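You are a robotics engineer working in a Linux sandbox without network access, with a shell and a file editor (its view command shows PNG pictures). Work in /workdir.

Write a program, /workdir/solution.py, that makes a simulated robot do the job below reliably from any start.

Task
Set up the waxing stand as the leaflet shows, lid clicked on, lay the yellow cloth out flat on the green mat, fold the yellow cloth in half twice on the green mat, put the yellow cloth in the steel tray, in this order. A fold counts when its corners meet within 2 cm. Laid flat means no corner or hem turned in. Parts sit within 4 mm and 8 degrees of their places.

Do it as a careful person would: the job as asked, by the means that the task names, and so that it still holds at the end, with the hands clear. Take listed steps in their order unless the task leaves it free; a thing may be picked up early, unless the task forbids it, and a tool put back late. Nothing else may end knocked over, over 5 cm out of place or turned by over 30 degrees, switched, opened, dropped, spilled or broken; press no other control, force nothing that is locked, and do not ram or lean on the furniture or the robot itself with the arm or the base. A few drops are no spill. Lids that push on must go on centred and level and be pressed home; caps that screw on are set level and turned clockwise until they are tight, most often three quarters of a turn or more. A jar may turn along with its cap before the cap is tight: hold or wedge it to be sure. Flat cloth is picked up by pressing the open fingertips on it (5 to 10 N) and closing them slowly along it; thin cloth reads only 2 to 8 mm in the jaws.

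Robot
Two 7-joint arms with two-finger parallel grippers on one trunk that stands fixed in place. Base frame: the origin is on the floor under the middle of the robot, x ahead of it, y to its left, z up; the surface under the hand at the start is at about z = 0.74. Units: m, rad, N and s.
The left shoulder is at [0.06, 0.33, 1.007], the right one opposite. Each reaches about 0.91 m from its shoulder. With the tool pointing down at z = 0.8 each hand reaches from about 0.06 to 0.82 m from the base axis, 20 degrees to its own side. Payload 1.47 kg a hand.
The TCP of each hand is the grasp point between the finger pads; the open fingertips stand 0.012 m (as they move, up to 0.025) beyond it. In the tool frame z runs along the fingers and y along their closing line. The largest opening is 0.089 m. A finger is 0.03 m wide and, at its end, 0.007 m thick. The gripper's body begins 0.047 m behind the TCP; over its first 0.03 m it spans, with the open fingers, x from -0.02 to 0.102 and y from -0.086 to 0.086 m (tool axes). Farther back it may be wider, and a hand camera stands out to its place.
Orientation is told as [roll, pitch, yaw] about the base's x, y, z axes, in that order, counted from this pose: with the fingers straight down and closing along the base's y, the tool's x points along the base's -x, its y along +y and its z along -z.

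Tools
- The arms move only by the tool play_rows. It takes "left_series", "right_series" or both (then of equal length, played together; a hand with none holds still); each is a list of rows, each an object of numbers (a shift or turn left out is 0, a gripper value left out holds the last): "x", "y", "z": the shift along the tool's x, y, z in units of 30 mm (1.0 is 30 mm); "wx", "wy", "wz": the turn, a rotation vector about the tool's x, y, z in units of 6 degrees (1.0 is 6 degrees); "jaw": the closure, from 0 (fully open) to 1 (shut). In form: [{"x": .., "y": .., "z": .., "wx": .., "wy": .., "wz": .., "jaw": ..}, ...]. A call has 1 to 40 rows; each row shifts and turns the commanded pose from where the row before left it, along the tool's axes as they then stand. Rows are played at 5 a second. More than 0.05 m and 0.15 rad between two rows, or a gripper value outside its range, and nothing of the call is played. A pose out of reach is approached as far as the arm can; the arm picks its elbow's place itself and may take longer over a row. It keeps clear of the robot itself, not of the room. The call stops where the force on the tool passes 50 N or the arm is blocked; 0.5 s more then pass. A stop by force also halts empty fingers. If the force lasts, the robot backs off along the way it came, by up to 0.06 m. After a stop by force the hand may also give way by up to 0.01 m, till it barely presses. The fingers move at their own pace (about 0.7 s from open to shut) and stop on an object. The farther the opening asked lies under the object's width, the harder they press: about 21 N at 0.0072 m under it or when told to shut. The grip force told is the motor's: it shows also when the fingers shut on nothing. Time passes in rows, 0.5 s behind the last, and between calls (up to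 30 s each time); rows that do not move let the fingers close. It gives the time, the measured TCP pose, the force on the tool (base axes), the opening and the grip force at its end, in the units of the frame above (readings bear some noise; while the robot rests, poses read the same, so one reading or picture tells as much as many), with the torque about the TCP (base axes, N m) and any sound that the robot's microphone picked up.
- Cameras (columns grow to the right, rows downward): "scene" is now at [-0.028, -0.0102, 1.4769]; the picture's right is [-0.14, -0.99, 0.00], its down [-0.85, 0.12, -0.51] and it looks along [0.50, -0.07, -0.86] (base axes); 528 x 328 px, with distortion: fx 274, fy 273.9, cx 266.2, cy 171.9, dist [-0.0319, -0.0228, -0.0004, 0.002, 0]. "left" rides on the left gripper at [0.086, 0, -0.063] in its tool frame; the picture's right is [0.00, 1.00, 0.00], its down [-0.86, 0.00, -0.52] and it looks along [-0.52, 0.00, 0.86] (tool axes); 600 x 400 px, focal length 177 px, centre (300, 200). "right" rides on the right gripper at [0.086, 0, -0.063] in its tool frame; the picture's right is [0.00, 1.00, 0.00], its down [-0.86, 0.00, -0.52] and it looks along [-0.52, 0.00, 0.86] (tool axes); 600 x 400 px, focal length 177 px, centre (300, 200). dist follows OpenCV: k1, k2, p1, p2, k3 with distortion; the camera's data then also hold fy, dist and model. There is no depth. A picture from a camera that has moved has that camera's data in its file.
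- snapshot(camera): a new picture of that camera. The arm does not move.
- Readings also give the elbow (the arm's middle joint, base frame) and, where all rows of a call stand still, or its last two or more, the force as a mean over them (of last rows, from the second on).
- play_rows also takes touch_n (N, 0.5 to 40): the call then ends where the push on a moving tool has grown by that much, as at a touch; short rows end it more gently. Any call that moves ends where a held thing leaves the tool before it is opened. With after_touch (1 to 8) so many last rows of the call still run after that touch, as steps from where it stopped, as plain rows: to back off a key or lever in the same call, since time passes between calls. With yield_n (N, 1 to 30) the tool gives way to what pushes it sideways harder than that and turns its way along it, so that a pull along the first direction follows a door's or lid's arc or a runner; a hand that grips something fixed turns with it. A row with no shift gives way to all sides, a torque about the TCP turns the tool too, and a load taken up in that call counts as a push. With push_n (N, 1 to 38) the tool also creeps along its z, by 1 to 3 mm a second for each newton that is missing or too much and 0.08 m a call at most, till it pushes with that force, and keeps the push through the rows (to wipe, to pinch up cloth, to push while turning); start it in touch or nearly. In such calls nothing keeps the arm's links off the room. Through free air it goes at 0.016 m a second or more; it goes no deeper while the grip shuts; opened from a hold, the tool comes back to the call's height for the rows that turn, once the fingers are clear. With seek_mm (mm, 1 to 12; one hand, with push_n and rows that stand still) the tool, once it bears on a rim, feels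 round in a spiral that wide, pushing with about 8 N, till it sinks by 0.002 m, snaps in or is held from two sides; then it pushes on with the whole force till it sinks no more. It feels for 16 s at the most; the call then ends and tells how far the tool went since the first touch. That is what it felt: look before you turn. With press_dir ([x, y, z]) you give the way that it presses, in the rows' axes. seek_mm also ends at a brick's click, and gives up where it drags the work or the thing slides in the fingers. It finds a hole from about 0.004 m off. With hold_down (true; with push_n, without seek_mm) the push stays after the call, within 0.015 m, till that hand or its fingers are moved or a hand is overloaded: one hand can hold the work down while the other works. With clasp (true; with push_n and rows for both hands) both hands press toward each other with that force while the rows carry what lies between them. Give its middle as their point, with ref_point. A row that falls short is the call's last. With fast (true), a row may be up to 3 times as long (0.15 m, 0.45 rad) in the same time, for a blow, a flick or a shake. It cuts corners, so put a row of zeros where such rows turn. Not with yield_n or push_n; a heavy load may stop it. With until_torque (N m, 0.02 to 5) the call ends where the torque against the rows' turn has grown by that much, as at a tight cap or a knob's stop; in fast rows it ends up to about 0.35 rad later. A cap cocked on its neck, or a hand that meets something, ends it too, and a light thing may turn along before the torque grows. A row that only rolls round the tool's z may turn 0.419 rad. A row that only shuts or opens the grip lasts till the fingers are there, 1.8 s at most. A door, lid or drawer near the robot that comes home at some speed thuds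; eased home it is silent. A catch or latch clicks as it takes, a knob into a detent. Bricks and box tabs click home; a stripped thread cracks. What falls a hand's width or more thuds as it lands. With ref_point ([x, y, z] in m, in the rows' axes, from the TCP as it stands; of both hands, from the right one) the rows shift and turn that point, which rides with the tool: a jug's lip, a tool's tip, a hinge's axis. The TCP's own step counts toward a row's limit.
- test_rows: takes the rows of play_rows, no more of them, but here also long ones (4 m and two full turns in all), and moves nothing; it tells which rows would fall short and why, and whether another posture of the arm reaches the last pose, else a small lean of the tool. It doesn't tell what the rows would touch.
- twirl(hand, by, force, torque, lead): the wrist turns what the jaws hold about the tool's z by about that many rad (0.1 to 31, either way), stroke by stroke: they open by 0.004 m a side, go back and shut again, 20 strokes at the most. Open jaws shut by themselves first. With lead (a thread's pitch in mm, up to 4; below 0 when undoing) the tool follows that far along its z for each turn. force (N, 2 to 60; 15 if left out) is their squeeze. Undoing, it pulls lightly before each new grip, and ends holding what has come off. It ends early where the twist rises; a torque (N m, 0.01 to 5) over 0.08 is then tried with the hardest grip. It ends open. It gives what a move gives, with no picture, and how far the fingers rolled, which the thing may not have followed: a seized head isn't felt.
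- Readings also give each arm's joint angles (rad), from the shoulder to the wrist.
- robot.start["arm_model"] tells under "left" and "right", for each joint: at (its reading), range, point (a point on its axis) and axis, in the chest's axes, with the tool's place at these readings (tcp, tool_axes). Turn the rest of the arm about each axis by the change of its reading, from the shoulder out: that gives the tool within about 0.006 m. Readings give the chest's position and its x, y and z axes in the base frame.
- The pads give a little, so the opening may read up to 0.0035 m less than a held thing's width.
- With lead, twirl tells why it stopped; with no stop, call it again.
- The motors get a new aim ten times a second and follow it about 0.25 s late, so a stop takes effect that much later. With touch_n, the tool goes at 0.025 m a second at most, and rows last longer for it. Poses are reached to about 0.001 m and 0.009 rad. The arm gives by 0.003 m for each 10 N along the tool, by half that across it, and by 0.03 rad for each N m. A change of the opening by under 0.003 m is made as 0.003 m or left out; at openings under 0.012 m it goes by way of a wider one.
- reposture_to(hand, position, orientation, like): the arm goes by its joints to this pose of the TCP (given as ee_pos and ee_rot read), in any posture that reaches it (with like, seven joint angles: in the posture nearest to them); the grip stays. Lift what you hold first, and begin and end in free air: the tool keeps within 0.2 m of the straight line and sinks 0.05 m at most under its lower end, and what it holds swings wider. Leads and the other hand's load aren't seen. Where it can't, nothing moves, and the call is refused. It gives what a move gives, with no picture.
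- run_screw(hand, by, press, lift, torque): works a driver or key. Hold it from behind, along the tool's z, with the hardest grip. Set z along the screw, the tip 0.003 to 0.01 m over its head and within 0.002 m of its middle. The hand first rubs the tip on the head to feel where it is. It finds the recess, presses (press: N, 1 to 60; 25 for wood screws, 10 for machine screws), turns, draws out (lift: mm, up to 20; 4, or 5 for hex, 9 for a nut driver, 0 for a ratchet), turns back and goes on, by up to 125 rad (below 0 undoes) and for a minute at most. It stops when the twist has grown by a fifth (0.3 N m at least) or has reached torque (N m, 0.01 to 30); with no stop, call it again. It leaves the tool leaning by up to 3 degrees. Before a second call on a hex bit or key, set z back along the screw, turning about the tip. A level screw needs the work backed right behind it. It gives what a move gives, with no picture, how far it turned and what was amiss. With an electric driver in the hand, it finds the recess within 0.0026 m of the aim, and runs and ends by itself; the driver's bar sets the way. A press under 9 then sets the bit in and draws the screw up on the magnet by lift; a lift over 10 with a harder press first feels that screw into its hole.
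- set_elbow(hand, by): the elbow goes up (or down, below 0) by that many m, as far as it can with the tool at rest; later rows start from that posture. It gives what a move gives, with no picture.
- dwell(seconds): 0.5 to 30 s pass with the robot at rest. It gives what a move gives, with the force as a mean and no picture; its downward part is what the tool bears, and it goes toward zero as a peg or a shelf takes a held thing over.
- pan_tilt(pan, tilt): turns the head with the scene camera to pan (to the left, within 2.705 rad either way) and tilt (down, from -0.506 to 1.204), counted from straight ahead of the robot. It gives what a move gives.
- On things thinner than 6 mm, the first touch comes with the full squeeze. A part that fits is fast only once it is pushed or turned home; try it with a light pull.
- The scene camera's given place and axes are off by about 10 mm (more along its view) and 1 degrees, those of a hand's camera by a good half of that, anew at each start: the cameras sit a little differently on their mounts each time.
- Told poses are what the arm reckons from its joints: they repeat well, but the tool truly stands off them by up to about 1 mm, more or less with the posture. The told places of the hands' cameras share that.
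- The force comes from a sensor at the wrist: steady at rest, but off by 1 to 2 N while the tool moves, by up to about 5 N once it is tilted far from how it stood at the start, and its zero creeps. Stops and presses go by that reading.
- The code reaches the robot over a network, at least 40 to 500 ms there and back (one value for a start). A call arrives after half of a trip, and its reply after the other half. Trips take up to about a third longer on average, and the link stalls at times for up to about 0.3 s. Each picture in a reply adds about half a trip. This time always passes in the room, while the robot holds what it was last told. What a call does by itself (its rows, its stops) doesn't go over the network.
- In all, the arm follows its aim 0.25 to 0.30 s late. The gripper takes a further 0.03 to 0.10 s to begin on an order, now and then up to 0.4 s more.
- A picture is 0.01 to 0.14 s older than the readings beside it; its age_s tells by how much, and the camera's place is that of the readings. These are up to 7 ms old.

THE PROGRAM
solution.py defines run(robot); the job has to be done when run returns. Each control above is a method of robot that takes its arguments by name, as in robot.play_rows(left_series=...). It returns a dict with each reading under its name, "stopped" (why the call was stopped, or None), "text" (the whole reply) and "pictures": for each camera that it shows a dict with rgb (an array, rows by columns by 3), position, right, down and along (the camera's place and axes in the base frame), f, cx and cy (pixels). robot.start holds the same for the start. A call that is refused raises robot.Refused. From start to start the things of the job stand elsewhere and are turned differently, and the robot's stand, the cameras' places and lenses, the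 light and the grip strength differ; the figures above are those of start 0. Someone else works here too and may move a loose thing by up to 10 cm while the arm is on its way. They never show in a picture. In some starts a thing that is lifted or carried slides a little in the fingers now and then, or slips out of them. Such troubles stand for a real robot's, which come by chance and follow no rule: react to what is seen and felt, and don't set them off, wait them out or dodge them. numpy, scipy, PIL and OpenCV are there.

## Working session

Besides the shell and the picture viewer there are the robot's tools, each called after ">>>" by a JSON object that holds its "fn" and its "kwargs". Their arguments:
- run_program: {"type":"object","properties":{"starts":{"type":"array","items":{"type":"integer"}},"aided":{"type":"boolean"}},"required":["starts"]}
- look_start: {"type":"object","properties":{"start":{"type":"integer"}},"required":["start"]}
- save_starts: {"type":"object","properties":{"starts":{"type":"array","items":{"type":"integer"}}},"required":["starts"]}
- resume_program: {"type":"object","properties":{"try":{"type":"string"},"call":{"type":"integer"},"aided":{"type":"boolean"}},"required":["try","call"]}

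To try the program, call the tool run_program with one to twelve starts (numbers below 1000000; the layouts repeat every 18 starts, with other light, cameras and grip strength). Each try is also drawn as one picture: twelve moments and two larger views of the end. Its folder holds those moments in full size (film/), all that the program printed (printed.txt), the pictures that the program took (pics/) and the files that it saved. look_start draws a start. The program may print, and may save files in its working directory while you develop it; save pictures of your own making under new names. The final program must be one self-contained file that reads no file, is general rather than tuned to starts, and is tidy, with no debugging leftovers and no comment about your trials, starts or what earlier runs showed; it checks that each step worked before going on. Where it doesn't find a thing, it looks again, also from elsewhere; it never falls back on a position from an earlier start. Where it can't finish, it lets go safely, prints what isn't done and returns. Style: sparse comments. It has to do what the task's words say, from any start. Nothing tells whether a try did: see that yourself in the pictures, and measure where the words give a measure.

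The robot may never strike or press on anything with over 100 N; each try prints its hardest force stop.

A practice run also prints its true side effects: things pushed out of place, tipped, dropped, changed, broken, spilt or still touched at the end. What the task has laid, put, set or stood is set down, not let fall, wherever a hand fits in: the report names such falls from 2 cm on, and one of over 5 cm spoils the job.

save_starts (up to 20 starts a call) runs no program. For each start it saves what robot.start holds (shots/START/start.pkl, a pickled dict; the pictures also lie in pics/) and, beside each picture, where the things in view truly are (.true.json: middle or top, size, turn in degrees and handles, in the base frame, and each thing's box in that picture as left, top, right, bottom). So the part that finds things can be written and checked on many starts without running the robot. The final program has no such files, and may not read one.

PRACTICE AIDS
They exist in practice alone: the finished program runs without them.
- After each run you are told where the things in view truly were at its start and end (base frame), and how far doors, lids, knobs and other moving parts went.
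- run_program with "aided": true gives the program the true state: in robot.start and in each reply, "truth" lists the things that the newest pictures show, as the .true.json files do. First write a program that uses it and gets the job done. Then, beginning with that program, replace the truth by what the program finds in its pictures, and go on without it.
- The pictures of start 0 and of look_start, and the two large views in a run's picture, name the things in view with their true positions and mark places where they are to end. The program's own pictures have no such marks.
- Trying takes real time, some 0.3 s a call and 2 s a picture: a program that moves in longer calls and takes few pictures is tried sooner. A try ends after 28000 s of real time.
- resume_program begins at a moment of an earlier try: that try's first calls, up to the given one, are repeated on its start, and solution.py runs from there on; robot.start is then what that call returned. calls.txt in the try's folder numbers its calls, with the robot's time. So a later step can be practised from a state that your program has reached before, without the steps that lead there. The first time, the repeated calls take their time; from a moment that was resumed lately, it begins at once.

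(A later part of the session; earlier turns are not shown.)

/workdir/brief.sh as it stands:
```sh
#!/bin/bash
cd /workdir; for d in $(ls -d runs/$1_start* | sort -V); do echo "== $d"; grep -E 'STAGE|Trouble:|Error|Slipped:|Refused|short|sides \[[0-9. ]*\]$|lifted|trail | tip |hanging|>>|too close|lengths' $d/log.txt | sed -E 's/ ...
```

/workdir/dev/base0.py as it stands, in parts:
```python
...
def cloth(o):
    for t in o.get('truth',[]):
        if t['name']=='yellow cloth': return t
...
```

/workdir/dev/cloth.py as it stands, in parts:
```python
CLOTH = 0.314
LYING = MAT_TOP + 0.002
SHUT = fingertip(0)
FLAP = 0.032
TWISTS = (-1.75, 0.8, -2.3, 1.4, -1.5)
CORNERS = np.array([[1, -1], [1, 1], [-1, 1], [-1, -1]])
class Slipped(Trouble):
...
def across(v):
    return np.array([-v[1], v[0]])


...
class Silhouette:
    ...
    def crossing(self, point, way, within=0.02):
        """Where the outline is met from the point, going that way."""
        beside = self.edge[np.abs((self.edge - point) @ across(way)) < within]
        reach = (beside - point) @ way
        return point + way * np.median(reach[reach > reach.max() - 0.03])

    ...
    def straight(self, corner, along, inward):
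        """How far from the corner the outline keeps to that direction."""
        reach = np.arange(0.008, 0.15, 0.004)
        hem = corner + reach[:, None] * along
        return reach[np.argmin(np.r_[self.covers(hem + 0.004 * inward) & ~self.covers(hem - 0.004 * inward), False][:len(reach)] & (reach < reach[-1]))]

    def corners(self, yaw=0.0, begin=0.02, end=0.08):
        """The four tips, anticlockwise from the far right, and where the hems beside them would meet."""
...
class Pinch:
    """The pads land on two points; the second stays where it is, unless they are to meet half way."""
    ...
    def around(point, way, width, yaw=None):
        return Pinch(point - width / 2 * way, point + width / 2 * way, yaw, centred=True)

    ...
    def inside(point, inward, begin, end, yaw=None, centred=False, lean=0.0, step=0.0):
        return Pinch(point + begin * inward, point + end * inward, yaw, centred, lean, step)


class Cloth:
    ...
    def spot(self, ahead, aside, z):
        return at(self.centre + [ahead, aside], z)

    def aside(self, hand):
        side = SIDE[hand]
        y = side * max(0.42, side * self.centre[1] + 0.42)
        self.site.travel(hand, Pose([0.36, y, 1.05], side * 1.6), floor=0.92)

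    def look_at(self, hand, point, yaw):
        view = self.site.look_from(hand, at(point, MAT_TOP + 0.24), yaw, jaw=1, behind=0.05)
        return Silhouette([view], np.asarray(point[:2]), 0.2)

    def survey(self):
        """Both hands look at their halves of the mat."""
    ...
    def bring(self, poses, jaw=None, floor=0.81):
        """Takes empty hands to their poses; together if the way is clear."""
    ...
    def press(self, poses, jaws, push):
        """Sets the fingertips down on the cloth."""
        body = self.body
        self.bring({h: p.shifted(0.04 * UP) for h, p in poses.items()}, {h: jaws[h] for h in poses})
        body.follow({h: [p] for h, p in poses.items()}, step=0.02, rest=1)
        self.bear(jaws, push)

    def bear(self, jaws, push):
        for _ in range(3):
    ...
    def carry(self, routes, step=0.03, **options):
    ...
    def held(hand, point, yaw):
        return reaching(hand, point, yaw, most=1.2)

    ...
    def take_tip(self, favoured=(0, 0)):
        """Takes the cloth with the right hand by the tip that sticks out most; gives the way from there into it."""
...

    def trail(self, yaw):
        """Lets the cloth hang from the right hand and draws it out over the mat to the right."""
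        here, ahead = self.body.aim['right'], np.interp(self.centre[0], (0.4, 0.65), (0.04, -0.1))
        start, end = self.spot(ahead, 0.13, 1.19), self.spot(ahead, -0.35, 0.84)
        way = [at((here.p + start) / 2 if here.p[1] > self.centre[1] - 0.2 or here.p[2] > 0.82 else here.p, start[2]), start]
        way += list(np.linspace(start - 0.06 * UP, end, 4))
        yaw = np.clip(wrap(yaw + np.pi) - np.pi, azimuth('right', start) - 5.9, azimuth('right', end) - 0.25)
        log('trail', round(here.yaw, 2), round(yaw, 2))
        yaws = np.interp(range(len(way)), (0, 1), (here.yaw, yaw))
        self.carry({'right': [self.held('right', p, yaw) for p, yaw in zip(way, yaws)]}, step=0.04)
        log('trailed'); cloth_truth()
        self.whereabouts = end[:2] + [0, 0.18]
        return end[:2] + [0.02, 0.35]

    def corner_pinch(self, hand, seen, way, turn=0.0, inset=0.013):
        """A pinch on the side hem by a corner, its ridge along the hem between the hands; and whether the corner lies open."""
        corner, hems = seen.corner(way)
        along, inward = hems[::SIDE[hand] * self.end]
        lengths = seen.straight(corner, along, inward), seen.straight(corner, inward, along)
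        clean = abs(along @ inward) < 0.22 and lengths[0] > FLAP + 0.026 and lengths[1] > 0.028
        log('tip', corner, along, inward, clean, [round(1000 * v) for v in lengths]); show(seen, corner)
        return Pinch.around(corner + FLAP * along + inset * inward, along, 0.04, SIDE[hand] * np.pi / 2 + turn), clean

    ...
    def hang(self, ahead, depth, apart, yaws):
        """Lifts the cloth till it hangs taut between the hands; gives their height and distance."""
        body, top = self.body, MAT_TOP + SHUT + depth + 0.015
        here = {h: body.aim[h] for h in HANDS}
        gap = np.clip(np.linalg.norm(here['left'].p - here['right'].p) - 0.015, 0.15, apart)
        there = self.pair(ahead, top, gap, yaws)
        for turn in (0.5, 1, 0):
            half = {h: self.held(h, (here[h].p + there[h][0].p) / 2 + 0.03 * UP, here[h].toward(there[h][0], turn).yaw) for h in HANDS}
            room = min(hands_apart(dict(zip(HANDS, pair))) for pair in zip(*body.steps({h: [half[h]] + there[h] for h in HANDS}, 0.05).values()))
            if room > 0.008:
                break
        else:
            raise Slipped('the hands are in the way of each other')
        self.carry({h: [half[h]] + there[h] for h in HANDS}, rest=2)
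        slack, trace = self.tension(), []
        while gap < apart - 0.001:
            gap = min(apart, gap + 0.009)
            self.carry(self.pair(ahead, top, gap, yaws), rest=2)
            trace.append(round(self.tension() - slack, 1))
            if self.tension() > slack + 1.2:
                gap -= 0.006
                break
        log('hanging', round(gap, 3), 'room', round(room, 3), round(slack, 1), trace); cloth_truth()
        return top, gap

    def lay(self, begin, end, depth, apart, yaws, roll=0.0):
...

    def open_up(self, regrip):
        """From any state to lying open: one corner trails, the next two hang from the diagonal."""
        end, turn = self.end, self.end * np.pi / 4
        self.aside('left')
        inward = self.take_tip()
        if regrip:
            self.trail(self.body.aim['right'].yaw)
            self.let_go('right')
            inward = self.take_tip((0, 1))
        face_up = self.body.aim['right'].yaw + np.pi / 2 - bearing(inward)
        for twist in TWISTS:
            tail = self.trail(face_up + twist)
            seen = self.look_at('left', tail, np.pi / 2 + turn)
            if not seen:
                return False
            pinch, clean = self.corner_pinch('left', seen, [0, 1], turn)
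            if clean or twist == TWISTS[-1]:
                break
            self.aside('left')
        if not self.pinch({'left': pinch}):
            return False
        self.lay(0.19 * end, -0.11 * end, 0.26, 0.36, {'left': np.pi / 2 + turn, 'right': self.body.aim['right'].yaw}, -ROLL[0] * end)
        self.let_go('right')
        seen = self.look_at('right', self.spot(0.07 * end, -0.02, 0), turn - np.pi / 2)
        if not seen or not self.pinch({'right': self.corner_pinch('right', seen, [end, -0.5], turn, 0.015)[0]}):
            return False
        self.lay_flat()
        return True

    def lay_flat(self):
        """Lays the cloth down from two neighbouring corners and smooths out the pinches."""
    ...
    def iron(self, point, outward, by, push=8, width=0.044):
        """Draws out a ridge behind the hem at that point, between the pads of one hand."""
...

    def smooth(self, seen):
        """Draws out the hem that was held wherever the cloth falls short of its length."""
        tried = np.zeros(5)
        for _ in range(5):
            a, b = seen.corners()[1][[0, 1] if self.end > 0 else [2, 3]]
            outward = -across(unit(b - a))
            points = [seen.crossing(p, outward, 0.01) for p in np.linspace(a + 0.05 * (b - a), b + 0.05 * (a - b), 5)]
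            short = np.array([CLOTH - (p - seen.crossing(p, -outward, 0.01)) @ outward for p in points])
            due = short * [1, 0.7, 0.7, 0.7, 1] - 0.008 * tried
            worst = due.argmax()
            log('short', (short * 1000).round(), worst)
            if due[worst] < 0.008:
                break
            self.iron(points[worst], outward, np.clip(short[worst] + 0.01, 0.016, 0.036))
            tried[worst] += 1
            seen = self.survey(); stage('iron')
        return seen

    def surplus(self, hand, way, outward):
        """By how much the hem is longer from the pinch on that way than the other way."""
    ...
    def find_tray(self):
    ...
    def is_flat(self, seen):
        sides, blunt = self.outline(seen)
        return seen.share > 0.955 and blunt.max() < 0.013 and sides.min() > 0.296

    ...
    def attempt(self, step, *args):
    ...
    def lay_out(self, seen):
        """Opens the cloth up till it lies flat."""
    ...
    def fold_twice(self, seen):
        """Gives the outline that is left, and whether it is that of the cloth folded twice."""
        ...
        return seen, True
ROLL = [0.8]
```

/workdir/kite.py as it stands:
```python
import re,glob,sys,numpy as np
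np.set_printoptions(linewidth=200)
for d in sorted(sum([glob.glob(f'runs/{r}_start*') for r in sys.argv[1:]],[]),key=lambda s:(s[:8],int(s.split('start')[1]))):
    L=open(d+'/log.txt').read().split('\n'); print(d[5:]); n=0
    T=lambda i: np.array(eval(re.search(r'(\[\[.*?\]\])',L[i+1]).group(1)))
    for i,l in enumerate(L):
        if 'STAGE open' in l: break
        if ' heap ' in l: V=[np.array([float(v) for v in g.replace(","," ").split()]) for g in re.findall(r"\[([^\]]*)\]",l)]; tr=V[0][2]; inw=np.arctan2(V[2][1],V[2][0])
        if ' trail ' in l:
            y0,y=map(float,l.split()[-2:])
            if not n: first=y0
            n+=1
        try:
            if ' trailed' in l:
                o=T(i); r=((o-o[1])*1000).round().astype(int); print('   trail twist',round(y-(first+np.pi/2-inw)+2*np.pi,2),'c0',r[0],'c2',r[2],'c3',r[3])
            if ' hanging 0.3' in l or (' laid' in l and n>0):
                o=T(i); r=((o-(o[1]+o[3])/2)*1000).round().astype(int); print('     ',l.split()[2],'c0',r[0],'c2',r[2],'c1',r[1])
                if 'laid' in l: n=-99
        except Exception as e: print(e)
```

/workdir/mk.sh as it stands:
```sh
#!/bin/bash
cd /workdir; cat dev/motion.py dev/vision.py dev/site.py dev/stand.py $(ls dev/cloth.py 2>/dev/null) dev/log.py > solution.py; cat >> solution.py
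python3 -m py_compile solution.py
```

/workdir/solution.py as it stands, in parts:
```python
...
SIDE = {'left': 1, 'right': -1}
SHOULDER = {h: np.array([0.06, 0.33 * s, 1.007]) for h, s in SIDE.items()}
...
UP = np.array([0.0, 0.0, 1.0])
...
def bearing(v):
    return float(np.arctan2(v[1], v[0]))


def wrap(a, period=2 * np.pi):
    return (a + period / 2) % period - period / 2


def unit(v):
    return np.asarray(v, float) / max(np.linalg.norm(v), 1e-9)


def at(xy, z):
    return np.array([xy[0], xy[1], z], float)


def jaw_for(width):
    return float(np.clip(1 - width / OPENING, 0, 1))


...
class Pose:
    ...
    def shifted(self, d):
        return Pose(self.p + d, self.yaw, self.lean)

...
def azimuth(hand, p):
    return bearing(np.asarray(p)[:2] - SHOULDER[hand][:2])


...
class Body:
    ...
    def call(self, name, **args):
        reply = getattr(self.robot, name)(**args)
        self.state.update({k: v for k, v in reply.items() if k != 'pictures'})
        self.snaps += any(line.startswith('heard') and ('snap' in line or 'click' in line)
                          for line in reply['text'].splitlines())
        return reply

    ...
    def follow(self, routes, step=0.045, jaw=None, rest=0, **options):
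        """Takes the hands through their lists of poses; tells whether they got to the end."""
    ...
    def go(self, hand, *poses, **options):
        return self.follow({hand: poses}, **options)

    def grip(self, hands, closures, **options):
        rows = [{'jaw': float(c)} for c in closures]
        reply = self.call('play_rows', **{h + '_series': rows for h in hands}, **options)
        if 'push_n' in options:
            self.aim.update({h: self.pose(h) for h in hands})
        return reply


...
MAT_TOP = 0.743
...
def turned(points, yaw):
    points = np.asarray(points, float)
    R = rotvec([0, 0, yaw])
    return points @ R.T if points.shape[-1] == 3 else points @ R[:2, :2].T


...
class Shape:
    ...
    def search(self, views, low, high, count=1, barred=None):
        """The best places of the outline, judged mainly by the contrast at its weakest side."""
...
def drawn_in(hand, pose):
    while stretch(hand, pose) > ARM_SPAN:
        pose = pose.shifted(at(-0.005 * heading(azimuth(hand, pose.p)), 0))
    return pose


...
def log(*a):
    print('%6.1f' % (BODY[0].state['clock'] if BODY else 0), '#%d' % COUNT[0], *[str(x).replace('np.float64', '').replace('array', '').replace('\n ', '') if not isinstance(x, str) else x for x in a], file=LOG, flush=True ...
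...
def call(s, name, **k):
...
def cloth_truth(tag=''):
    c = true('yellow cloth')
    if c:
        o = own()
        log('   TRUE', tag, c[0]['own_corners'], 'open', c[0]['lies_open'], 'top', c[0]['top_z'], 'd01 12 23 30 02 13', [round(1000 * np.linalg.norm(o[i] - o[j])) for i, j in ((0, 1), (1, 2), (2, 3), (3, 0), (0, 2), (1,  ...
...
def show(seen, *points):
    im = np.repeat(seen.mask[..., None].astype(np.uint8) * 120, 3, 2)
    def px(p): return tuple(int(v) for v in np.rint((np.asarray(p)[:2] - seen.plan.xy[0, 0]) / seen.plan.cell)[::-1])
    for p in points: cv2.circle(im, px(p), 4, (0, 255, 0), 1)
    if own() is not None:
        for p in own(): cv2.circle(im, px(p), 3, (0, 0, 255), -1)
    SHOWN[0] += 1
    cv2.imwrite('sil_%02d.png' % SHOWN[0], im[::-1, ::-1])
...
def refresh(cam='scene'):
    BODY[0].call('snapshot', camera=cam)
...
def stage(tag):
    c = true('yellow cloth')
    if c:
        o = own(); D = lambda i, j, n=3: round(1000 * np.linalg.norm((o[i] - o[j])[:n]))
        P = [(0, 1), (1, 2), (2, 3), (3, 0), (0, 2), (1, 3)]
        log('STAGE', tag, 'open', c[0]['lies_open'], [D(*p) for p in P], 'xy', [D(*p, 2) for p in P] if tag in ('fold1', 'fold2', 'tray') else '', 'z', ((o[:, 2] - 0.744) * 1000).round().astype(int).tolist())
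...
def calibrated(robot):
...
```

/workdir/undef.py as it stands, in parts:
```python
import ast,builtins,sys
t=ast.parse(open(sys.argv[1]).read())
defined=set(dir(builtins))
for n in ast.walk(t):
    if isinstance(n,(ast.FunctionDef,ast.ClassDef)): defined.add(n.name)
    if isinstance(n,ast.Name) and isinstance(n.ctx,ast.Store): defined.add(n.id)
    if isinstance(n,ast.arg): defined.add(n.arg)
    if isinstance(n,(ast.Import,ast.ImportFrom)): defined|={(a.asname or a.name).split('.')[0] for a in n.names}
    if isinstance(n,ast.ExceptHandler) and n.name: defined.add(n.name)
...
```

```bash
cd /workdir; python3 kite.py 097 | head -120; ./brief.sh 098 | cut -c1-700
```

```text
097_start0
   trail twist 4.55 c0 [  -3 -160    0] c2 [ 14 -77   0] c3 [ -40 -317   39]
   trail twist 3.95 c0 [  11 -149   -2] c2 [ 38 -76   0] c3 [  -3 -288   46]
   trail twist 1.41 c0 [-182 -135    0] c2 [ -46 -106    5] c3 [ -17 -335   53]
097_start1
   trail twist 1.4 c0 [ -57 -100    4] c2 [ -44 -112    0] c3 [ -45 -355   37]
   trail twist 4.54 c0 [ -19 -140    1] c2 [ 22 -81   0] c3 [ -35 -318   37]
   trail twist 1.4 c0 [-230 -139   12] c2 [ -73 -148   -3] c3 [ -55 -352   37]
097_start2
   trail twist 5.14 c0 [  32 -120  -17] c2 [-72 -81 -24] c3 [ -28 -330   15]
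   trail twist 4.54 c0 [  52 -131  -10] c2 [ -8 -86 -14] c3 [  16 -316   25]
   trail twist 0.8 c0 [ 131 -125    0] c2 [  46 -122    0] c3 [  52 -385   42]
097_start3
   trail twist 2.2 c0 [ -63 -148    3] c2 [  18 -123    0] c3 [  45 -321   45]
   trail twist 1.4 c0 [ -50 -140    1] c2 [  -7 -128   -1] c3 [  46 -374   50]
   trail twist 4.54 c0 [  66 -133    0] c2 [124 -73   3] c3 [  26 -306   38]
097_start8
   trail twist 4.55 c0 [ -66 -140    2] c2 [  1 -82   2] c3 [ -79 -318   38]
   trail twist 3.95 c0 [ -32 -155   -4] c2 [ 69 -82   1] c3 [ -18 -289   45]
   trail twist 1.4 c0 [-232 -145    0] c2 [-144 -129    0] c3 [ -88 -356   36]
097_start9
   trail twist 1.39 c0 [  14 -133   17] c2 [  -2 -102    0] c3 [  31 -336   49]
   trail twist 4.54 c0 [ -41 -162   -3] c2 [-67 -81  17] c3 [ -72 -322   40]
   trail twist 1.39 c0 [ -21 -143    0] c2 [ 76 -94   7] c3 [  61 -330   51]
097_start10
   trail twist 5.14 c0 [ -69 -148   -1] c2 [-132  -93   -1] c3 [ -80 -346   35]
   trail twist 4.54 c0 [ -31 -147   -1] c2 [-38 -72   6] c3 [ -38 -315   36]
   trail twist 0.8 c0 [  -8 -108   20] c2 [  -5 -121    0] c3 [ -23 -381   44]
097_start11
   trail twist 2.19 c0 [ -78 -128   -6] c2 [  -3 -119    3] c3 [  65 -299   41]
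   trail twist 1.39 c0 [ -81 -102    7] c2 [-107 -118    0] c3 [ -61 -356   35]
   trail twist 4.53 c0 [-105 -130   -5] c2 [-49 -88  11] c3 [-106 -310   30]
097_start12
   trail twist 4.55 c0 [   4 -133    0] c2 [ -4 -80   0] c3 [ -47 -318   45]
   trail twist 3.95 c0 [  12 -134   -2] c2 [ 33 -76  -2] c3 [ -11 -285   46]
   trail twist 1.4 c0 [ -77 -153    0] c2 [ -10 -153   10] c3 [  18 -361   33]
097_start13
   trail twist 1.4 c0 [-76 -92   4] c2 [-49 -92   0] c3 [ -39 -324   47]
   trail twist 4.54 c0 [  46 -146   -1] c2 [ 46 -73   9] c3 [  13 -306   37]
   trail twist 1.4 c0 [-86 -96   4] c2 [-53 -96  -1] c3 [ -43 -326   52]
097_start15
   trail twist 5.15 c0 [-101 -129    0] c2 [-182 -102    0] c3 [-122 -350   50]
   trail twist 4.55 c0 [ -24 -135   -2] c2 [-35 -87  -2] c3 [ -59 -333   50]
   trail twist 0.8 c0 [  57 -131   24] c2 [ -97 -147    0] c3 [   2 -383   48]
097_start17
   trail twist 2.2 c0 [ -20 -138    0] c2 [  91 -134    0] c3 [  94 -314   60]
   trail twist 1.4 c0 [ -30 -141    0] c2 [  23 -135    0] c3 [  71 -369   58]
   trail twist 4.54 c0 [  99 -128   -9] c2 [ 83 -77  -4] c3 [   4 -305   31]
== runs/098_start0
#4 
   * roll 0.0;lifted [21];#17 trail -3.62 -1.03;tip False [128 8];#26 trail -1.03 -4.76;tip True [80 120];lifted [21];hanging 0.36;tip True [148 144];lifted [21];hanging 0.292;#87    >> play_rows ['stopped in row 2 (left hand): the held thing left the tool; the commanded pose is now the measured one'];#90 survey 0.988 True blunt [ 7. 10.  3.  4.] sides [308. 309. 314. 312.];#90 
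   * open_up open 0.96 [312 307 315 315 447 437];#90 short [ 7.  7. 15. 15.  3.] 2;#100 survey 0.995 True blunt [ 5. 10.  3.  4.] sides [305. 309. 314. 312.];#100 
   * iron open 0.97 [312 304 315 315 444 437];#100 short [ 0.  2. 10. 12.  3.] 3;#109 survey 0.997 True blunt [7. 9. 3. 4.] sides [301. 311. 314. 312.];#109 
   * iron open 0.97 [314 301 315 315 444 436];#109 short [-2.  2.  9. 10.  1.] 1;#116    >> play_rows ['stopped in row 3 (left hand): the held thing left the tool; the commanded pose is now the measured one'];lifted [0.0 0.0];lifted [21 0.0107];#124   lengths left [135. 137.];#125   lengths right [130. 134.];#135 survey 0.516 True blunt [3. 7. 5. 6.] sides [307. 153. 324. 154.];#135 
   * fold1 open 0.49 [8 318 10 316 325 309] xy [7 318 10 316 325 309] z [3 0 0 0];#135 sides [311. 161. 327. 164.];lifted [21 21];#144   lengths left [169. 163.];#145   lengths right [152. 160.];#156 survey 0.338 True blunt [14. 15. 14.  2.] sides [162. 207. 154. 159.];#156 
   * fold2 open 0.33 [79 79 141 8 135 86] xy [79 79 140 8 135 86] z [6 3 0 5];#156 sides [185. 219. 149. 154.];
== runs/098_start1
#5 
   * roll 0.8;lifted [21];#19 trail -2.76 -1.04;tip True [120 68];lifted [21];hanging 0.321;tip True [120 64];lifted [21];#58 
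   * slipped open_up the hands are in the way of each other;#64 survey 0.282 True blunt [ 0. 23.  0.  8.] sides [314.  28. 239. 152.];#64 
   * open_up open 0.27 [240 85 270 132 232 315];lifted [84];#80 trail -5.07 -5.07;lifted [23];#105 trail -5.27 -4.11;tip True [112 144];lifted [21];hanging 0.348;tip True [148 96];lifted [21];hanging 0.292;#171 survey 0.861 True blunt [ 3.  5. 13. 14.] sides [305. 268. 316. 281.];#171 
   * open_up open 0.83 [279 303 280 305 414 412];<run_path>.Trouble: the cloth could not be laid flat;
== runs/098_start2
#4 
   * roll 0.0;lifted [2];#18 trail -2.84 -0.98;tip True [148 136];lifted [2];hanging 0.317;tip True [148 148];lifted [2];hanging 0.292;#79    >> play_rows ['stopped in row 2 (left hand): the held thing left the tool; the commanded pose is now the measured one'];#82 survey 0.955 True blunt [ 3.  2. 11.  6.] sides [311. 306. 304. 309.];#82 
   * open_up open 0.94 [311 306 312 316 438 442];#82 short [12. 21. 22. 14.  3.] 2;#93 survey 0.966 True blunt [ 3.  3. 10.  5.] sides [311. 306. 303. 308.];#93 
   * iron open 0.95 [311 306 313 316 439 442];#93 short [13. 17. 15.  9.  2.] 0;#105 survey 0.971 True blunt [ 3.  3. 10.  5.] sides [311. 308. 303. 309.];#105 
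   * iron open 0.96 [313 306 313 316 439 443];#105 short [11. 15. 14.  9.  2.] 1;#114 survey 0.971 True blunt [3. 2. 9. 5.] sides [311. 310. 299. 309.];#114 
   * iron open 0.95 [315 302 313 316 439 441];#114 short [ 8. 15. 13.  8.  2.] 3;lifted [2 2];#121   lengths left [138. 142.];#122   lengths right [138. 143.];#132 survey 0.511 True blunt [4. 6. 5. 3.] sides [311. 156. 313. 156.];#132 
   * fold1 open 0.5 [1 316 2 315 316 315] xy [1 316 2 315 316 315] z [0 1 1 0];#132 sides [313. 163. 318. 160.];lifted [2 2];#140   lengths left [157. 165.];#141   lengths right [156. 164.];#155 survey 0.296 True blunt [10. 15.  1.  4.] sides [145. 191. 153. 149.];#155 
   * fold2 open 0.29 [80 13 97 24 93 84] xy [80 13 97 24 93 84] z [0 1 0 0];#155 sides [151. 200. 159. 149.];
== runs/098_start3
#4 
   * roll 0.8;lifted [2];#18 trail -3.03 -0.98;tip False [8 8];#27 trail -0.98 -4.71;tip False [108 80];#36 trail -4.71 -1.53;tip False [8 8];#45 trail -1.53 -4.11;tip True [88 100];lifted [25];hanging 0.36;tip True [108 88];lifted [2];hanging 0.292;#109    >> play_rows ['stopped in row 2 (right hand): the held thing left the tool; the commanded pose is now the measured one'];#112 survey 0.918 True blunt [4. 3. 6. 6.] sides [249. 277. 316. 318.];#112 
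   * open_up open 0.89 [314 275 222 277 439 313];#112 short [ 33.  24.  13.  30. 153.] 4;#121 survey 0.916 True blunt [4. 2. 5. 4.] sides [248. 276. 316. 320.];#121 
   * iron open 0.89 [314 275 222 279 441 313];#121 short [ 32.  24.  13.  29. 149.] 4;#133 survey 0.916 True blunt [4. 2. 6. 3.] sides [248. 276. 315. 322.];#133 
   * iron open 0.89 [314 275 222 280 442 313];#133 short [ 33.  24.  13.  28. 147.] 4;#142 survey 0.919 True blunt [4. 2. 6. 4.] sides [249. 276. 315. 321.];#142 
   * iron open 0.89 [313 275 222 280 441 313];#142 short [ 32.  24.  12.  27. 145.] 4;#151 survey 0.919 True blunt [4. 3. 6. 4.] sides [249. 276. 315. 321.];#151 
   * iron open 0.89 [313 275 222 280 441 313];#151 short [ 32.  23.  12.  28. 144.] 4;#160 survey 0.92 True blunt [4. 3. 6. 3.] sides [248. 277. 315. 323.];#160 
   * iron open 0.89 [314 275 222 282 443 313];lifted [2];#169 trail -3.25 -4.11;tip True [148 80];lifted [2];hanging 0.34;tip True [144 96];lifted [2];#206 
   * slipped open_up the hands are in the way of each other;#213 survey 0.277 True blunt [ 0.  0. 12.  0.] sides [269. 104. 199. 142.];#213 
   * open_up open 0.27 [109 267 148 141 233 125];<run_path>.Trouble: the cloth could not be laid flat;
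== runs/098_start8
#4 
   * roll 0.0;lifted [21];#17 trail -2.83 -1.03;tip False [12 8];#27 trail -1.03 -4.76;tip False [148 148];#36 trail -4.76 -1.58;tip False [24 8];#45 trail -1.58 -4.16;tip False [8 8];#54 trail -4.16 -0.78;tip False [8 8];lifted [21];hanging 0.3;tip True [92 64];lifted [21];#86 
   * slipped open_up the hands are in the way of each other;#92 survey 0.23 True blunt [15. 25. 22. 27.] sides [242.  88. 212. 123.];#92 
   * open_up open 0.23 [212 59 264 85 251 242];lifted [27];#103 trail -3.1 -3.1;lifted [21];#121 trail -2.44 -0.97;tip False [8 112];#130 trail -0.97 -4.71;tip False [72 8];#139 trail -4.71 -1.52;tip True [72 76];lifted [21];hanging 0.303;tip True [100 108];lifted [21];#174 
   * slipped open_up the hands are in the way of each other;#181 survey 0.384 True blunt [ 0.  0. 24.  0.] sides [299.  31. 257. 198.];#181 
   * open_up open 0.36 [261 247 170 131 41 308];<run_path>.Trouble: the cloth could not be laid flat;
== runs/098_start9
#4 
   * roll 0.8;lifted [2];#17 trail -3.26 -1.01;tip True [76 128];lifted [2];hanging 0.325;tip True [148 84];lifted [2];hanging 0.292;#79    >> play_rows ['stopped in row 2 (left hand): the held thing left the tool; the commanded pose is now the measured one'];#82 survey 1.01 True blunt [ 4. 10.  3.  3.] sides [314. 311. 313. 312.];#82 
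   * open_up open 0.99 [314 315 316 314 447 443];#82 short [-2.  3.  8.  6.  6.] 4;lifted [2 2];#89   lengths left [141. 138.];#90   lengths right [141. 138.];#100 survey 0.533 True blunt [4. 3. 4. 2.] sides [320. 158. 319. 158.];#100 
   * fold1 open 0.51 [319 1 316 4 320 315] xy [319 1 316 4 320 315] z [1 0 0 2];#100 sides [324. 162. 322. 163.];lifted [17 17];#109   lengths left [158. 161.];#110   lengths right [154. 162.];#121 survey 0.297 True blunt [9. 8. 4. 3.] sides [151. 192. 156. 156.];#121 
   * fold2 open 0.27 [62 111 18 32 50 93] xy [62 111 18 32 50 93] z [0 0 0 0];#121 sides [163. 204. 158. 163.];
== runs/098_start10
#4 
   * roll 0.0;lifted [2];#17 trail -3.15 -0.99;tip False [12 8];#26 trail -0.99 -4.73;tip False [96 148];#35 trail -4.73 -1.54;tip True [140 76];lifted [2];hanging 0.331;tip False [8 28];lifted [0.0];lifted [0.0];lifted [0.0];#93 
   * missed open_up;#101 survey 0.242 True blunt [ 9.  6. 11.  0.] sides [ 85. 168. 118. 220.];#101 
   * open_up open 0.24 [62 128 86 181 101 213];lifted [2];#112 trail -3.26 -3.26;lifted [24];#129 trail -2.61 -0.96;tip True [148 112];lifted [2];hanging 0.335;tip True [148 148];lifted [2];hanging 0.292;#186    >> play_rows ['stopped in row 2 (left hand): the held thing left the tool; the commanded pose is now the measured one'];#189 survey 0.941 True blunt [ 9.  5. 11.  7.] sides [306. 305. 305. 289.];#189 
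   * open_up open 0.92 [291 301 309 307 428 426];#189 short [20. 20. 26. 25. 17.] 0;#199 survey 0.943 True blunt [ 8.  5. 10.  7.] sides [305. 308. 305. 290.];#199 
   * iron open 0.93 [291 301 311 307 428 427];#199 short [17. 19. 25. 25. 17.] 2;#209 survey 0.957 True blunt [8. 4. 7. 5.] sides [306. 310. 300. 289.];#209 
   * iron open 0.93 [291 302 313 302 429 425];#209 short [12. 10. 14. 21. 17.] 4;#216    >> play_rows ['stopped in row 2 (left hand): the held thing left the tool; the commanded pose is now the measured one'];#219 survey 0.968 True blunt [8. 4. 7. 9.] sides [306. 309. 299. 301.];#219 
   * iron open 0.94 [302 302 313 300 436 425];#219 short [ 1. 10. 14. 15.  5.] 3;#226    >> play_rows ['stopped in row 2 (left hand): the held thing left the tool; the commanded pose is now the measured one'];#229 survey 0.97 True blunt [9. 5. 8. 4.] sides [305. 309. 295. 304.];#229 
   * iron open 0.95 [305 302 313 297 436 425];#229 short [ 2. 11. 13.  1.  4.] 1;lifted [2 2];#237   lengths left [138. 145.];#238   lengths right [162. 128.];#248    >> play_rows ['stopped in row 2 (left hand): the held thing left the tool; the commanded pose is now the measured one'];#248 
   * missed fold_once;#253 survey 0.918 True blunt [8. 4. 9. 4.] sides [312. 281. 310. 273.];#253 
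   * fold1 open 0.9 [277 304 284 314 421 414] xy [277 304 284 314 421 414] z [0 0 0 1];lifted [2 24];#262   lengths left [149. 128.];#268 
   * missed fold_once;#273 survey 0.876 True blunt [8. 3. 4. 5.] sides [307. 278. 312. 248.];#273 
   * fold1 open 0.86 [248 305 280 315 411 402] xy [248 305 280 315 411 402] z [0 0 0 2];#273 sides [316. 284. 319. 251.];
== runs/098_start11
#5 
   * roll 0.8;lifted [21];#19 trail -2.71 -1.01;tip False [8 8];#28 trail -1.01 -4.75;tip False [8 8];#37 trail -4.75 -1.56;tip True [88 116];lifted [21];hanging 0.326;tip False [8 12];lifted [23];hanging 0.292;#93 survey 0.436 True blunt [12. 20.  0. 27.] sides [274.  57. 322. 173.];#93 
   * open_up open 0.41 [261 240 167 183 27 288];lifted [29];#111 trail -4.49 -4.49;lifted [52];#131 trail -5.08 -4.11;tip True [68 92];#143    >> play_rows ['left hand out of reach approached as far as the arm can: row 2 (row 2: the arm is stretched; short by 0.0 m;#144    >> play_rows ['left hand out of reach approached as far as the arm can: row 2 (row 2: the arm is stretched; short by 0.0 m;lifted [21];hanging 0.311;tip True [148 112];lifted [29];#172 
   * slipped open_up the hands are in the way of each other;#179 survey 0.374 True blunt [14. 19.  0. 11.] sides [330.  39. 272. 242.];#179 
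   * open_up open 0.34 [274 280 224 238 26 307];<run_path>.Trouble: the cloth could not be laid flat;
== runs/098_start12
#5 
   * roll 0.0;lifted [19];#19 trail -2.52 -1.01;tip True [144 136];lifted [19];hanging 0.343;tip True [96 148];lifted [19];hanging 0.292;#77    >> play_rows ['stopped in row 2 (right hand): the held thing left the tool; the commanded pose is now the measured one'];#80 survey 0.947 True blunt [ 3.  2. 10. 12.] sides [314. 301. 301. 303.];#80 
   * open_up open 0.92 [304 304 308 316 438 433];#80 short [13. 27. 26. 18. 17.] 1;#93 survey 0.947 True blunt [ 4.  2. 10. 11.] sides [314. 309. 288. 306.];#93 
   * iron open 0.93 [313 289 310 316 436 432];#93 short [ 7. 30. 24. 16.  5.] 2;#103 survey 0.952 True blunt [ 4.  1. 10. 10.] sides [314. 309. 288. 306.];#103 
   * iron open 0.94 [313 289 310 316 436 432];#103 short [ 4. 27. 20. 14.  5.] 1;#112 survey 0.961 True blunt [ 4.  2.  9. 10.] sides [313. 310. 291. 306.];#112 
   * iron open 0.94 [313 293 310 316 436 435];#112 short [ 3. 16. 19. 14.  5.] 3;#122 survey 0.962 True blunt [4. 2. 9. 7.] sides [314. 310. 283. 311.];#122 
   * iron open 0.95 [313 285 316 317 435 434];#122 short [ 3. 17. 18.  9.  0.] 2;lifted [19 19];#133   lengths left [124. 136.];#134   lengths right [138. 141.];#144 survey 0.526 True blunt [ 4.  4. 11.  4.] sides [309. 168. 309. 155.];#144 
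   * fold1 open 0.52 [35 313 10 318 327 303] xy [35 313 10 318 327 303] z [2 0 2 1];#144 sides [310. 176. 316. 159.];lifted [19 17];#152   lengths left [158. 164.];#153   lengths right [167. 150.];#164 survey 0.302 True blunt [ 7.  0. 17.  9.] sides [163. 184. 141. 145.];#164 
   * fold2 open 0.3 [130 21 42 80 110 57] xy [130 21 41 80 110 56] z [2 0 0 7];#164 sides [201. 213. 160. 158.];
== runs/098_start13
#4 
   * roll 0.8;lifted [2];#16 trail -3.5 -1.04;tip True [148 72];lifted [16];hanging 0.326;tip True [148 60];lifted [2];#57 
   * slipped open_up the hands are in the way of each other;#63 survey 0.487 True blunt [18. 26. 34. 16.] sides [306.  49. 299. 250.];#63 
   * open_up open 0.48 [303 143 241 245 162 331];lifted [2];#80 trail -5.21 -5.21;lifted [31];#103 trail -2.56 -0.97;tip False [8 8];#112 trail -0.97 -4.71;tip True [60 132];lifted [2];hanging 0.321;tip True [140 148];lifted [2];hanging 0.292;#180 survey 0.9 True blunt [ 5.  9. 16. 23.] sides [312. 293. 268. 290.];#180 
   * open_up open 0.87 [279 311 293 268 419 393];#180 short [ 21.  21.  14.  26. 147.] 4;#193 survey 0.903 True blunt [ 5.  9. 15. 23.] sides [310. 298. 267. 289.];#193 
   * iron open 0.88 [279 310 298 268 423 393];#193 short [ 18.  20.  14.  26. 164.] 4;#204 survey 0.904 True blunt [ 5.  8. 16. 24.] sides [311. 300. 268. 290.];#204 
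   * iron open 0.88 [279 310 299 268 423 393];#204 short [ 15.  19.  14.  25. 164.] 4;#214 survey 0.906 True blunt [ 5.  9. 15. 24.] sides [310. 300. 268. 289.];#214 
   * iron open 0.88 [279 309 300 267 423 393];#214 short [ 12.  19.  13.  24. 164.] 4;#226 survey 0.906 True blunt [ 5.  9. 16. 22.] sides [310. 303. 268. 291.];#226 
   * iron open 0.88 [280 310 303 266 425 393];#226 short [ 12.  21.  16.  24. 170.] 4;#239 survey 0.907 True blunt [ 5.  9. 16. 23.] sides [310. 305. 268. 291.];#239 
   * iron open 0.88 [280 309 305 266 426 393];<run_path>.Trouble: the cloth could not be laid flat;
== runs/098_start15
#4 
   * roll 0.0;lifted [2];#18 trail -3.3 -1.02;tip True [148 60];lifted [2];hanging 0.342;tip False [8 60];lifted [25];hanging 0.292;#80 survey 0.383 True blunt [27.  0. 12. 13.] sides [191. 112. 303. 252.];#80 
   * open_up open 0.37 [265 290 275 240 37 301];lifted [25];#98 trail -4.48 -4.48;lifted [2];#119 trail -2.58 -0.96;tip True [72 88];lifted [2];hanging 0.283;tip True [148 140];lifted [2];hanging 0.292;#174    >> play_rows ['stopped in row 2 (right hand): the held thing left the tool; the commanded pose is now the measured one'];#177 survey 0.943 True blunt [ 5.  4. 10. 10.] sides [310. 296. 297. 307.];#177 
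   * open_up open 0.91 [299 295 311 311 437 423];#177 short [15. 29. 24. 15. 21.] 4;#186 survey 0.948 True blunt [ 5.  3.  9. 12.] sides [311. 295. 297. 308.];#186 
   * iron open 0.91 [299 295 311 311 437 423];#186 short [15. 28. 23. 12. 23.] 1;#195 survey 0.946 True blunt [ 5.  4.  8. 11.] sides [311. 292. 297. 307.];#195 
   * iron open 0.91 [299 292 311 311 436 422];#195 short [15. 30. 21. 12. 20.] 0;#204 survey 0.959 True blunt [ 5.  4.  7. 12.] sides [311. 307. 295. 308.];#204 
   * iron open 0.92 [311 295 311 311 436 433];#204 short [ 1. 25. 23. 14.  3.] 2;#214 survey 0.959 True blunt [5. 4. 7. 9.] sides [310. 308. 292. 309.];#214 
   * iron open 0.93 [311 290 313 311 434 432];#214 short [ 2. 24. 23. 12.  1.] 1;#223 survey 0.956 True blunt [ 5.  5.  8. 11.] sides [310. 306. 292. 309.];#223 
   * iron open 0.93 [311 291 313 311 435 432];lifted [2 2];#232   lengths left [122. 150.];#242 
   * missed fold_once;#247 survey 0.887 True blunt [ 4.  9.  6. 10.] sides [311. 275. 301. 281.];#247 
   * fold1 open 0.85 [278 301 284 310 415 415] xy [278 301 284 310 415 415] z [0 0 0 0];lifted [2 2];#255   lengths left [137. 123.];#256   lengths right [136. 112.];#262 
   * missed fold_once;#267 survey 0.87 True blunt [ 5.  5.  3. 11.] sides [312. 269. 302. 268.];#267 
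   * fold1 open 0.84 [272 303 271 314 413 409] xy [272 303 271 314 413 409] z [0 0 0 0];#267 sides [318. 275. 312. 279.];
== runs/098_start17
#4 
   * roll 0.8;lifted [2];#20 trail -2.88 -1.04;tip True [148 132];lifted [0.01];hanging 0.334;tip True [148 148];lifted [2];hanging 0.292;#82 survey 0.93 True blunt [2. 2. 6. 7.] sides [313. 308. 300. 300.];#82 
   * open_up open 0.91 [311 303 304 316 434 438];#82 short [13. 24. 31. 22. 13.] 2;#92 survey 0.944 True blunt [2. 3. 9. 8.] sides [312. 306. 297. 300.];#92 
   * iron open 0.93 [310 300 305 316 434 437];#92 short [13. 21. 16. 17. 20.] 4;#105 survey 0.954 True blunt [ 3.  2.  9. 11.] sides [313. 305. 295. 311.];#105 
   * iron open 0.94 [310 298 316 316 440 437];#105 short [ 4. 19. 17. 13. 10.] 1;#114 survey 0.954 True blunt [ 3.  3.  8. 11.] sides [312. 308. 290. 311.];#114 
   * iron open 0.94 [312 292 316 316 440 434];#114 short [ 3. 19. 18. 14.  5.] 3;#124 survey 0.955 True blunt [3. 2. 8. 8.] sides [313. 308. 283. 312.];#124 
   * iron open 0.94 [312 285 317 317 438 433];#124 short [ 3. 18. 16.  9. -1.] 1;lifted [16];lifted [2];#139 trail -3.23 -4.1;tip True [84 96];#148    >> play_rows ['left hand out of reach approached as far as the arm can: row 26 (row 26: the arm is stretched; short by 0.0;#149    >> play_rows ['left hand out of reach approached as far as the arm can: row 6 (row 6: the arm is stretched; short by 0.032;#150    >> play_rows ['left hand out of reach approached as far as the arm can: row 1 (row 1: the arm is stretched; short by 0.013;lifted [2];hanging 0.302;tip True [68 68];lifted [2];#174 
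   * slipped open_up the hands are in the way of each other;#181 survey 0.348 True blunt [ 0. 15. 22. 10.] sides [293.  60. 204. 188.];#181 
   * open_up open 0.34 [250 164 192 186 324 64];<run_path>.Trouble: the cloth could not be laid flat;
```

```bash
cd /workdir; cp dev/cloth.py dev/cloth_v8.py; python3 - <<'EOF'
import re
s=open('dev/cloth.py').read()
def rep(a,b,n=1):
    global s
    assert s.count(a)>=1,a
    assert n!=1 or s.count(a)==1,(s.count(a),a)
    s=s.replace(a,b)
def body(name,new):
    global s
    m=re.search(r'\n    def %s\(.*?(?=\n\n    (?:def |@static)|\nROLL|\Z)'%name,s,re.S); assert m,name
    s=s[:m.start()]+('\n'+new.strip('\n') if new else '')+s[m.end()+(0 if new else 1):]
rep("FLAP = 0.032\nTWISTS = (-1.75, 0.8, -2.3, 1.4, -1.5)","FLAP = 0.047\nTWISTS = (-1.75, -2.3, -1.5, -2.0, 1.4, -1.75, 0.8)")
rep("\nROLL = [0.8]","")
body('let_go','''
    def let_go(self, *hands, away=(0, 0)):
        self.body.grip(hands, [jaw_for(0.06)] * 3)
        self.body.follow({h: [drawn_in(h, self.body.aim[h].shifted(at(away, z))) for z in (0.03, 0.09)] for h in hands}, step=0.02)
''')
body('trail','''
    def trail(self, yaw):
        """Lets the cloth hang from the right hand and draws it out over the mat to the right; gives where its tail will be."""
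        here, ahead = self.body.aim['right'], np.interp(self.centre[0], (0.4, 0.65), (0.04, -0.1))
        start, end = self.spot(ahead, 0.13, 1.19), self.spot(ahead, -0.35, 0.84)
        over = at((here.p + start) / 2 if here.p[1] > self.centre[1] - 0.2 or here.p[2] > 0.82 else here.p, start[2])
        yaw = np.clip(wrap(yaw + np.pi) - np.pi, azimuth('right', start) - 5.9, azimuth('right', end) - 0.25)
        log('trail', round(here.yaw, 2), round(yaw, 2))
        self.carry({'right': [self.held('right', over, here.yaw), self.held('right', start, yaw)]}, step=0.04)
        self.body.call('dwell', seconds=4)
        self.carry({'right': [self.held('right', p, yaw) for p in np.linspace(start - 0.06 * UP, end, 4)]}, step=0.04)
        log('trailed'); cloth_truth()
        self.whereabouts = end[:2] + [0, 0.18]
        return end[:2] + [0.02, 0.31]
''')
body('corner_pinch','''
    def corner_pinch(self, hand, seen, way, turn, inset, least):
        """A pinch on the side hem by a corner, its ridge along the hem between the hands; None unless the corner lies open."""
        if not seen:
            return None
        corner, hems = seen.corner(way)
        along, inward = hems[::SIDE[hand] * self.end]
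        lengths = seen.straight(corner, along, inward), seen.straight(corner, inward, along)
        clean = abs(along @ inward) < 0.22 and lengths[0] > 0.075 and lengths[1] > least
        log('tip', corner, along, inward, clean, [round(1000 * v) for v in lengths]); show(seen, corner)
        point = corner + FLAP * along + inset * inward
        if clean and np.linalg.norm(point - SHOULDER[hand][:2]) < 0.77:
            return Pinch.around(point, along, 0.04, SIDE[hand] * np.pi / 2 + turn)
        return None
''')
rep("- 0.015, 0.15, apart)","- 0.015, 0.265, apart)")
rep("            if room > 0.008:\n","            if room > 0.004:\n")
body('open_up','''
    def open_up(self, regrip):
        """From any state to lying open: one corner trails, the next two hang from the diagonal."""
        end, turn = self.end, self.end * np.pi / 4
        self.aside('left')
        inward = self.take_tip()
        if regrip:
            self.trail(self.body.aim['right'].yaw)
            self.let_go('right', away=(0, -0.04))
            inward = self.take_tip((0, 1))
        face_up = self.body.aim['right'].yaw + np.pi / 2 - bearing(inward)
        for twist in TWISTS:
            tail = self.trail(face_up + twist)
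            pinch = self.corner_pinch('left', self.look_at('left', tail, np.pi / 2), [0, 1], turn, 0.013, 0.075)
            if pinch and self.pinch({'left': pinch}):
                break
            self.aside('left')
        else:
            return False
        yaws = {'left': np.pi / 2 + turn, 'right': self.body.aim['right'].yaw}
        self.lay(0.19 * end, -0.11 * end, 0.26, 0.36, yaws, -0.8 * end * (twist * end < 0))
        self.let_go('right', away=(-0.01 * end, -0.07))
        seen = self.look_at('right', self.spot(0.07 * end, -0.02, 0), turn - np.pi / 2); cloth_truth('kite')
        pinch = self.corner_pinch('right', seen, [end, -0.3], turn, 0.015, 0.04)
        if not (pinch and self.pinch({'right': pinch})):
            return False
        self.lay_flat()
        return True
''')
body('smooth','''
    def smooth(self, seen):
        """Draws out the hem that was held wherever the cloth falls short of its length."""
        tried = np.zeros(3)
        for _ in range(4):
            a, b = seen.corners()[1][[0, 1] if self.end > 0 else [2, 3]]
            outward = -across(unit(b - a))
            points = [seen.crossing(p, outward, 0.01) for p in np.linspace(a + 0.06 * (b - a), b + 0.06 * (a - b), 3)]
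            short = np.array([CLOTH - (p - seen.crossing(p, -outward, 0.01)) @ outward for p in points])
            due = (short - [0, 0.012, 0] - 0.01 * tried) * (short < 0.06)
            worst = due.argmax()
            log('short', (short * 1000).round(), worst)
            if due[worst] < 0.008:
                break
            self.iron(points[worst], outward, np.clip(short[worst] + 0.01, 0.016, 0.036))
            tried[worst] += 1
            seen = self.survey(); stage('iron')
        return seen
''')
body('stow','''
    def stow(self, seen, deep):
        """Takes the folded cloth across the middle of its last fold and draws it over the rim into the tray."""
        body, hand = self.body, 'right'
        meets = seen.corners(begin=0.015, end=0.07)[1]
        fold, hem = (meets[0] + meets[3]) / 2, (meets[1] + meets[2]) / 2
        inward = unit(hem - fold)
        fold = seen.crossing(fold, -inward)
        log('stow', fold, hem)
        if not self.pinch({hand: Pinch.inside(fold, inward, -0.012, deep, -np.pi, step=0.004)}, push=7, top=LYING + 0.004, firm=0):
            return False
        refresh(hand); cloth_truth('held')
        turn = wrap(self.tray[2] - bearing(inward), np.pi / 2)
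        way, yaw = -turned(inward, turn), body.aim[hand].yaw + turn
        end = self.tray[:2] + (CLOTH / 4 - 0.018) * way
        path = ((-0.22, 0.05), (-0.14, 0.055), (-0.02, 0.045), (0, 0.012))
        self.carry({hand: [self.held(hand, at(end + s * way, MAT_TOP + SHUT + z), yaw) for s, z in path]}, step=0.015)
        refresh(hand); cloth_truth('down')
        body.grip([hand], [jaw_for(0.02)])
        body.go(hand, *(body.aim[hand].shifted(at(s * way, z)) for s, z in ((0.015, 0), (0.025, 0.03), (0.025, 0.07))), step=0.012)
        return True
''')
body('stow2','')
rep("seen.share > 0.955 and blunt.max() < 0.013 and sides.min() > 0.296","seen.share > 0.94 and blunt.max() < 0.015 and sides.min() > 0.288")
rep('''        self.bring({h: p.shifted(0.04 * UP) for h, p in poses.items()}, {h: jaws[h] for h in poses})
        body.follow({h: [p] for h, p in poses.items()}, step=0.02, rest=1)
''','''        self.bring({h: p.shifted(0.04 * UP) for h, p in poses.items()}, {h: jaws[h] for h in poses})
        if any(np.linalg.norm(body.aim[h].p[:2] - p.p[:2]) > 0.02 for h, p in poses.items()):
            raise Slipped('the hand does not get to the cloth')
        body.follow({h: [p] for h, p in poses.items()}, step=0.02, rest=1)
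''')
open('dev/cloth.py','w').write(s)
EOF
cat > dev/run_cloth.py <<'EOF'
@guarded
def run(robot):
    b,site,c=calibrated(robot)
    c.rounds=1
    seen=c.lay_out(None)
    seen,ok=c.fold_twice(seen)
    if ok:
        c.aside('left'); c.find_tray()
        c.attempt(c.stow,seen,0.031); c.look_at('right',c.tray,-3); stage('tray')
EOF
./mk.sh < dev/run_cloth.py; python3 undef.py solution.py; sed -n '/def stow/,/def put_down/p' dev/cloth.py | tail -8; sed -n '/def gather/,/def holding/p' dev/cloth.py
```

```text
undefined set()
unused ['variant', 'verbose', 'on_level', 'set_up']
self attrs set()
        path = ((-0.22, 0.05), (-0.14, 0.055), (-0.02, 0.045), (0, 0.012))
        self.carry({hand: [self.held(hand, at(end + s * way, MAT_TOP + SHUT + z), yaw) for s, z in path]}, step=0.015)
        refresh(hand); cloth_truth('down')
        body.grip([hand], [jaw_for(0.02)])
        body.go(hand, *(body.aim[hand].shifted(at(s * way, z)) for s, z in ((0.015, 0), (0.025, 0.03), (0.025, 0.07))), step=0.012)
        return True

    def put_down(self):
    def gather(self, pinches, push, firm=0.0014, wider=0.044):
        """Closes the pads along the cloth; a hand that has too little of it gathers more at the same place."""
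        self.close(pinches, push)
        for _ in range(2):
            weak = {h: Pinch.around(self.fingertips(h), p.way, wider) for h, p in pinches.items() if self.body.width(h) < firm}
            if weak:
                self.close_again(weak, push)
            firm = 0.0014
        return self.holding(*pinches)

    def holding(self, *hands):
```

```bash
cd /workdir; sed -i 's/^            firm = 0.0014$/            firm = min(firm, 0.0014)/' dev/cloth.py; ./mk.sh < dev/run_cloth.py
```

```text
(no output)
```

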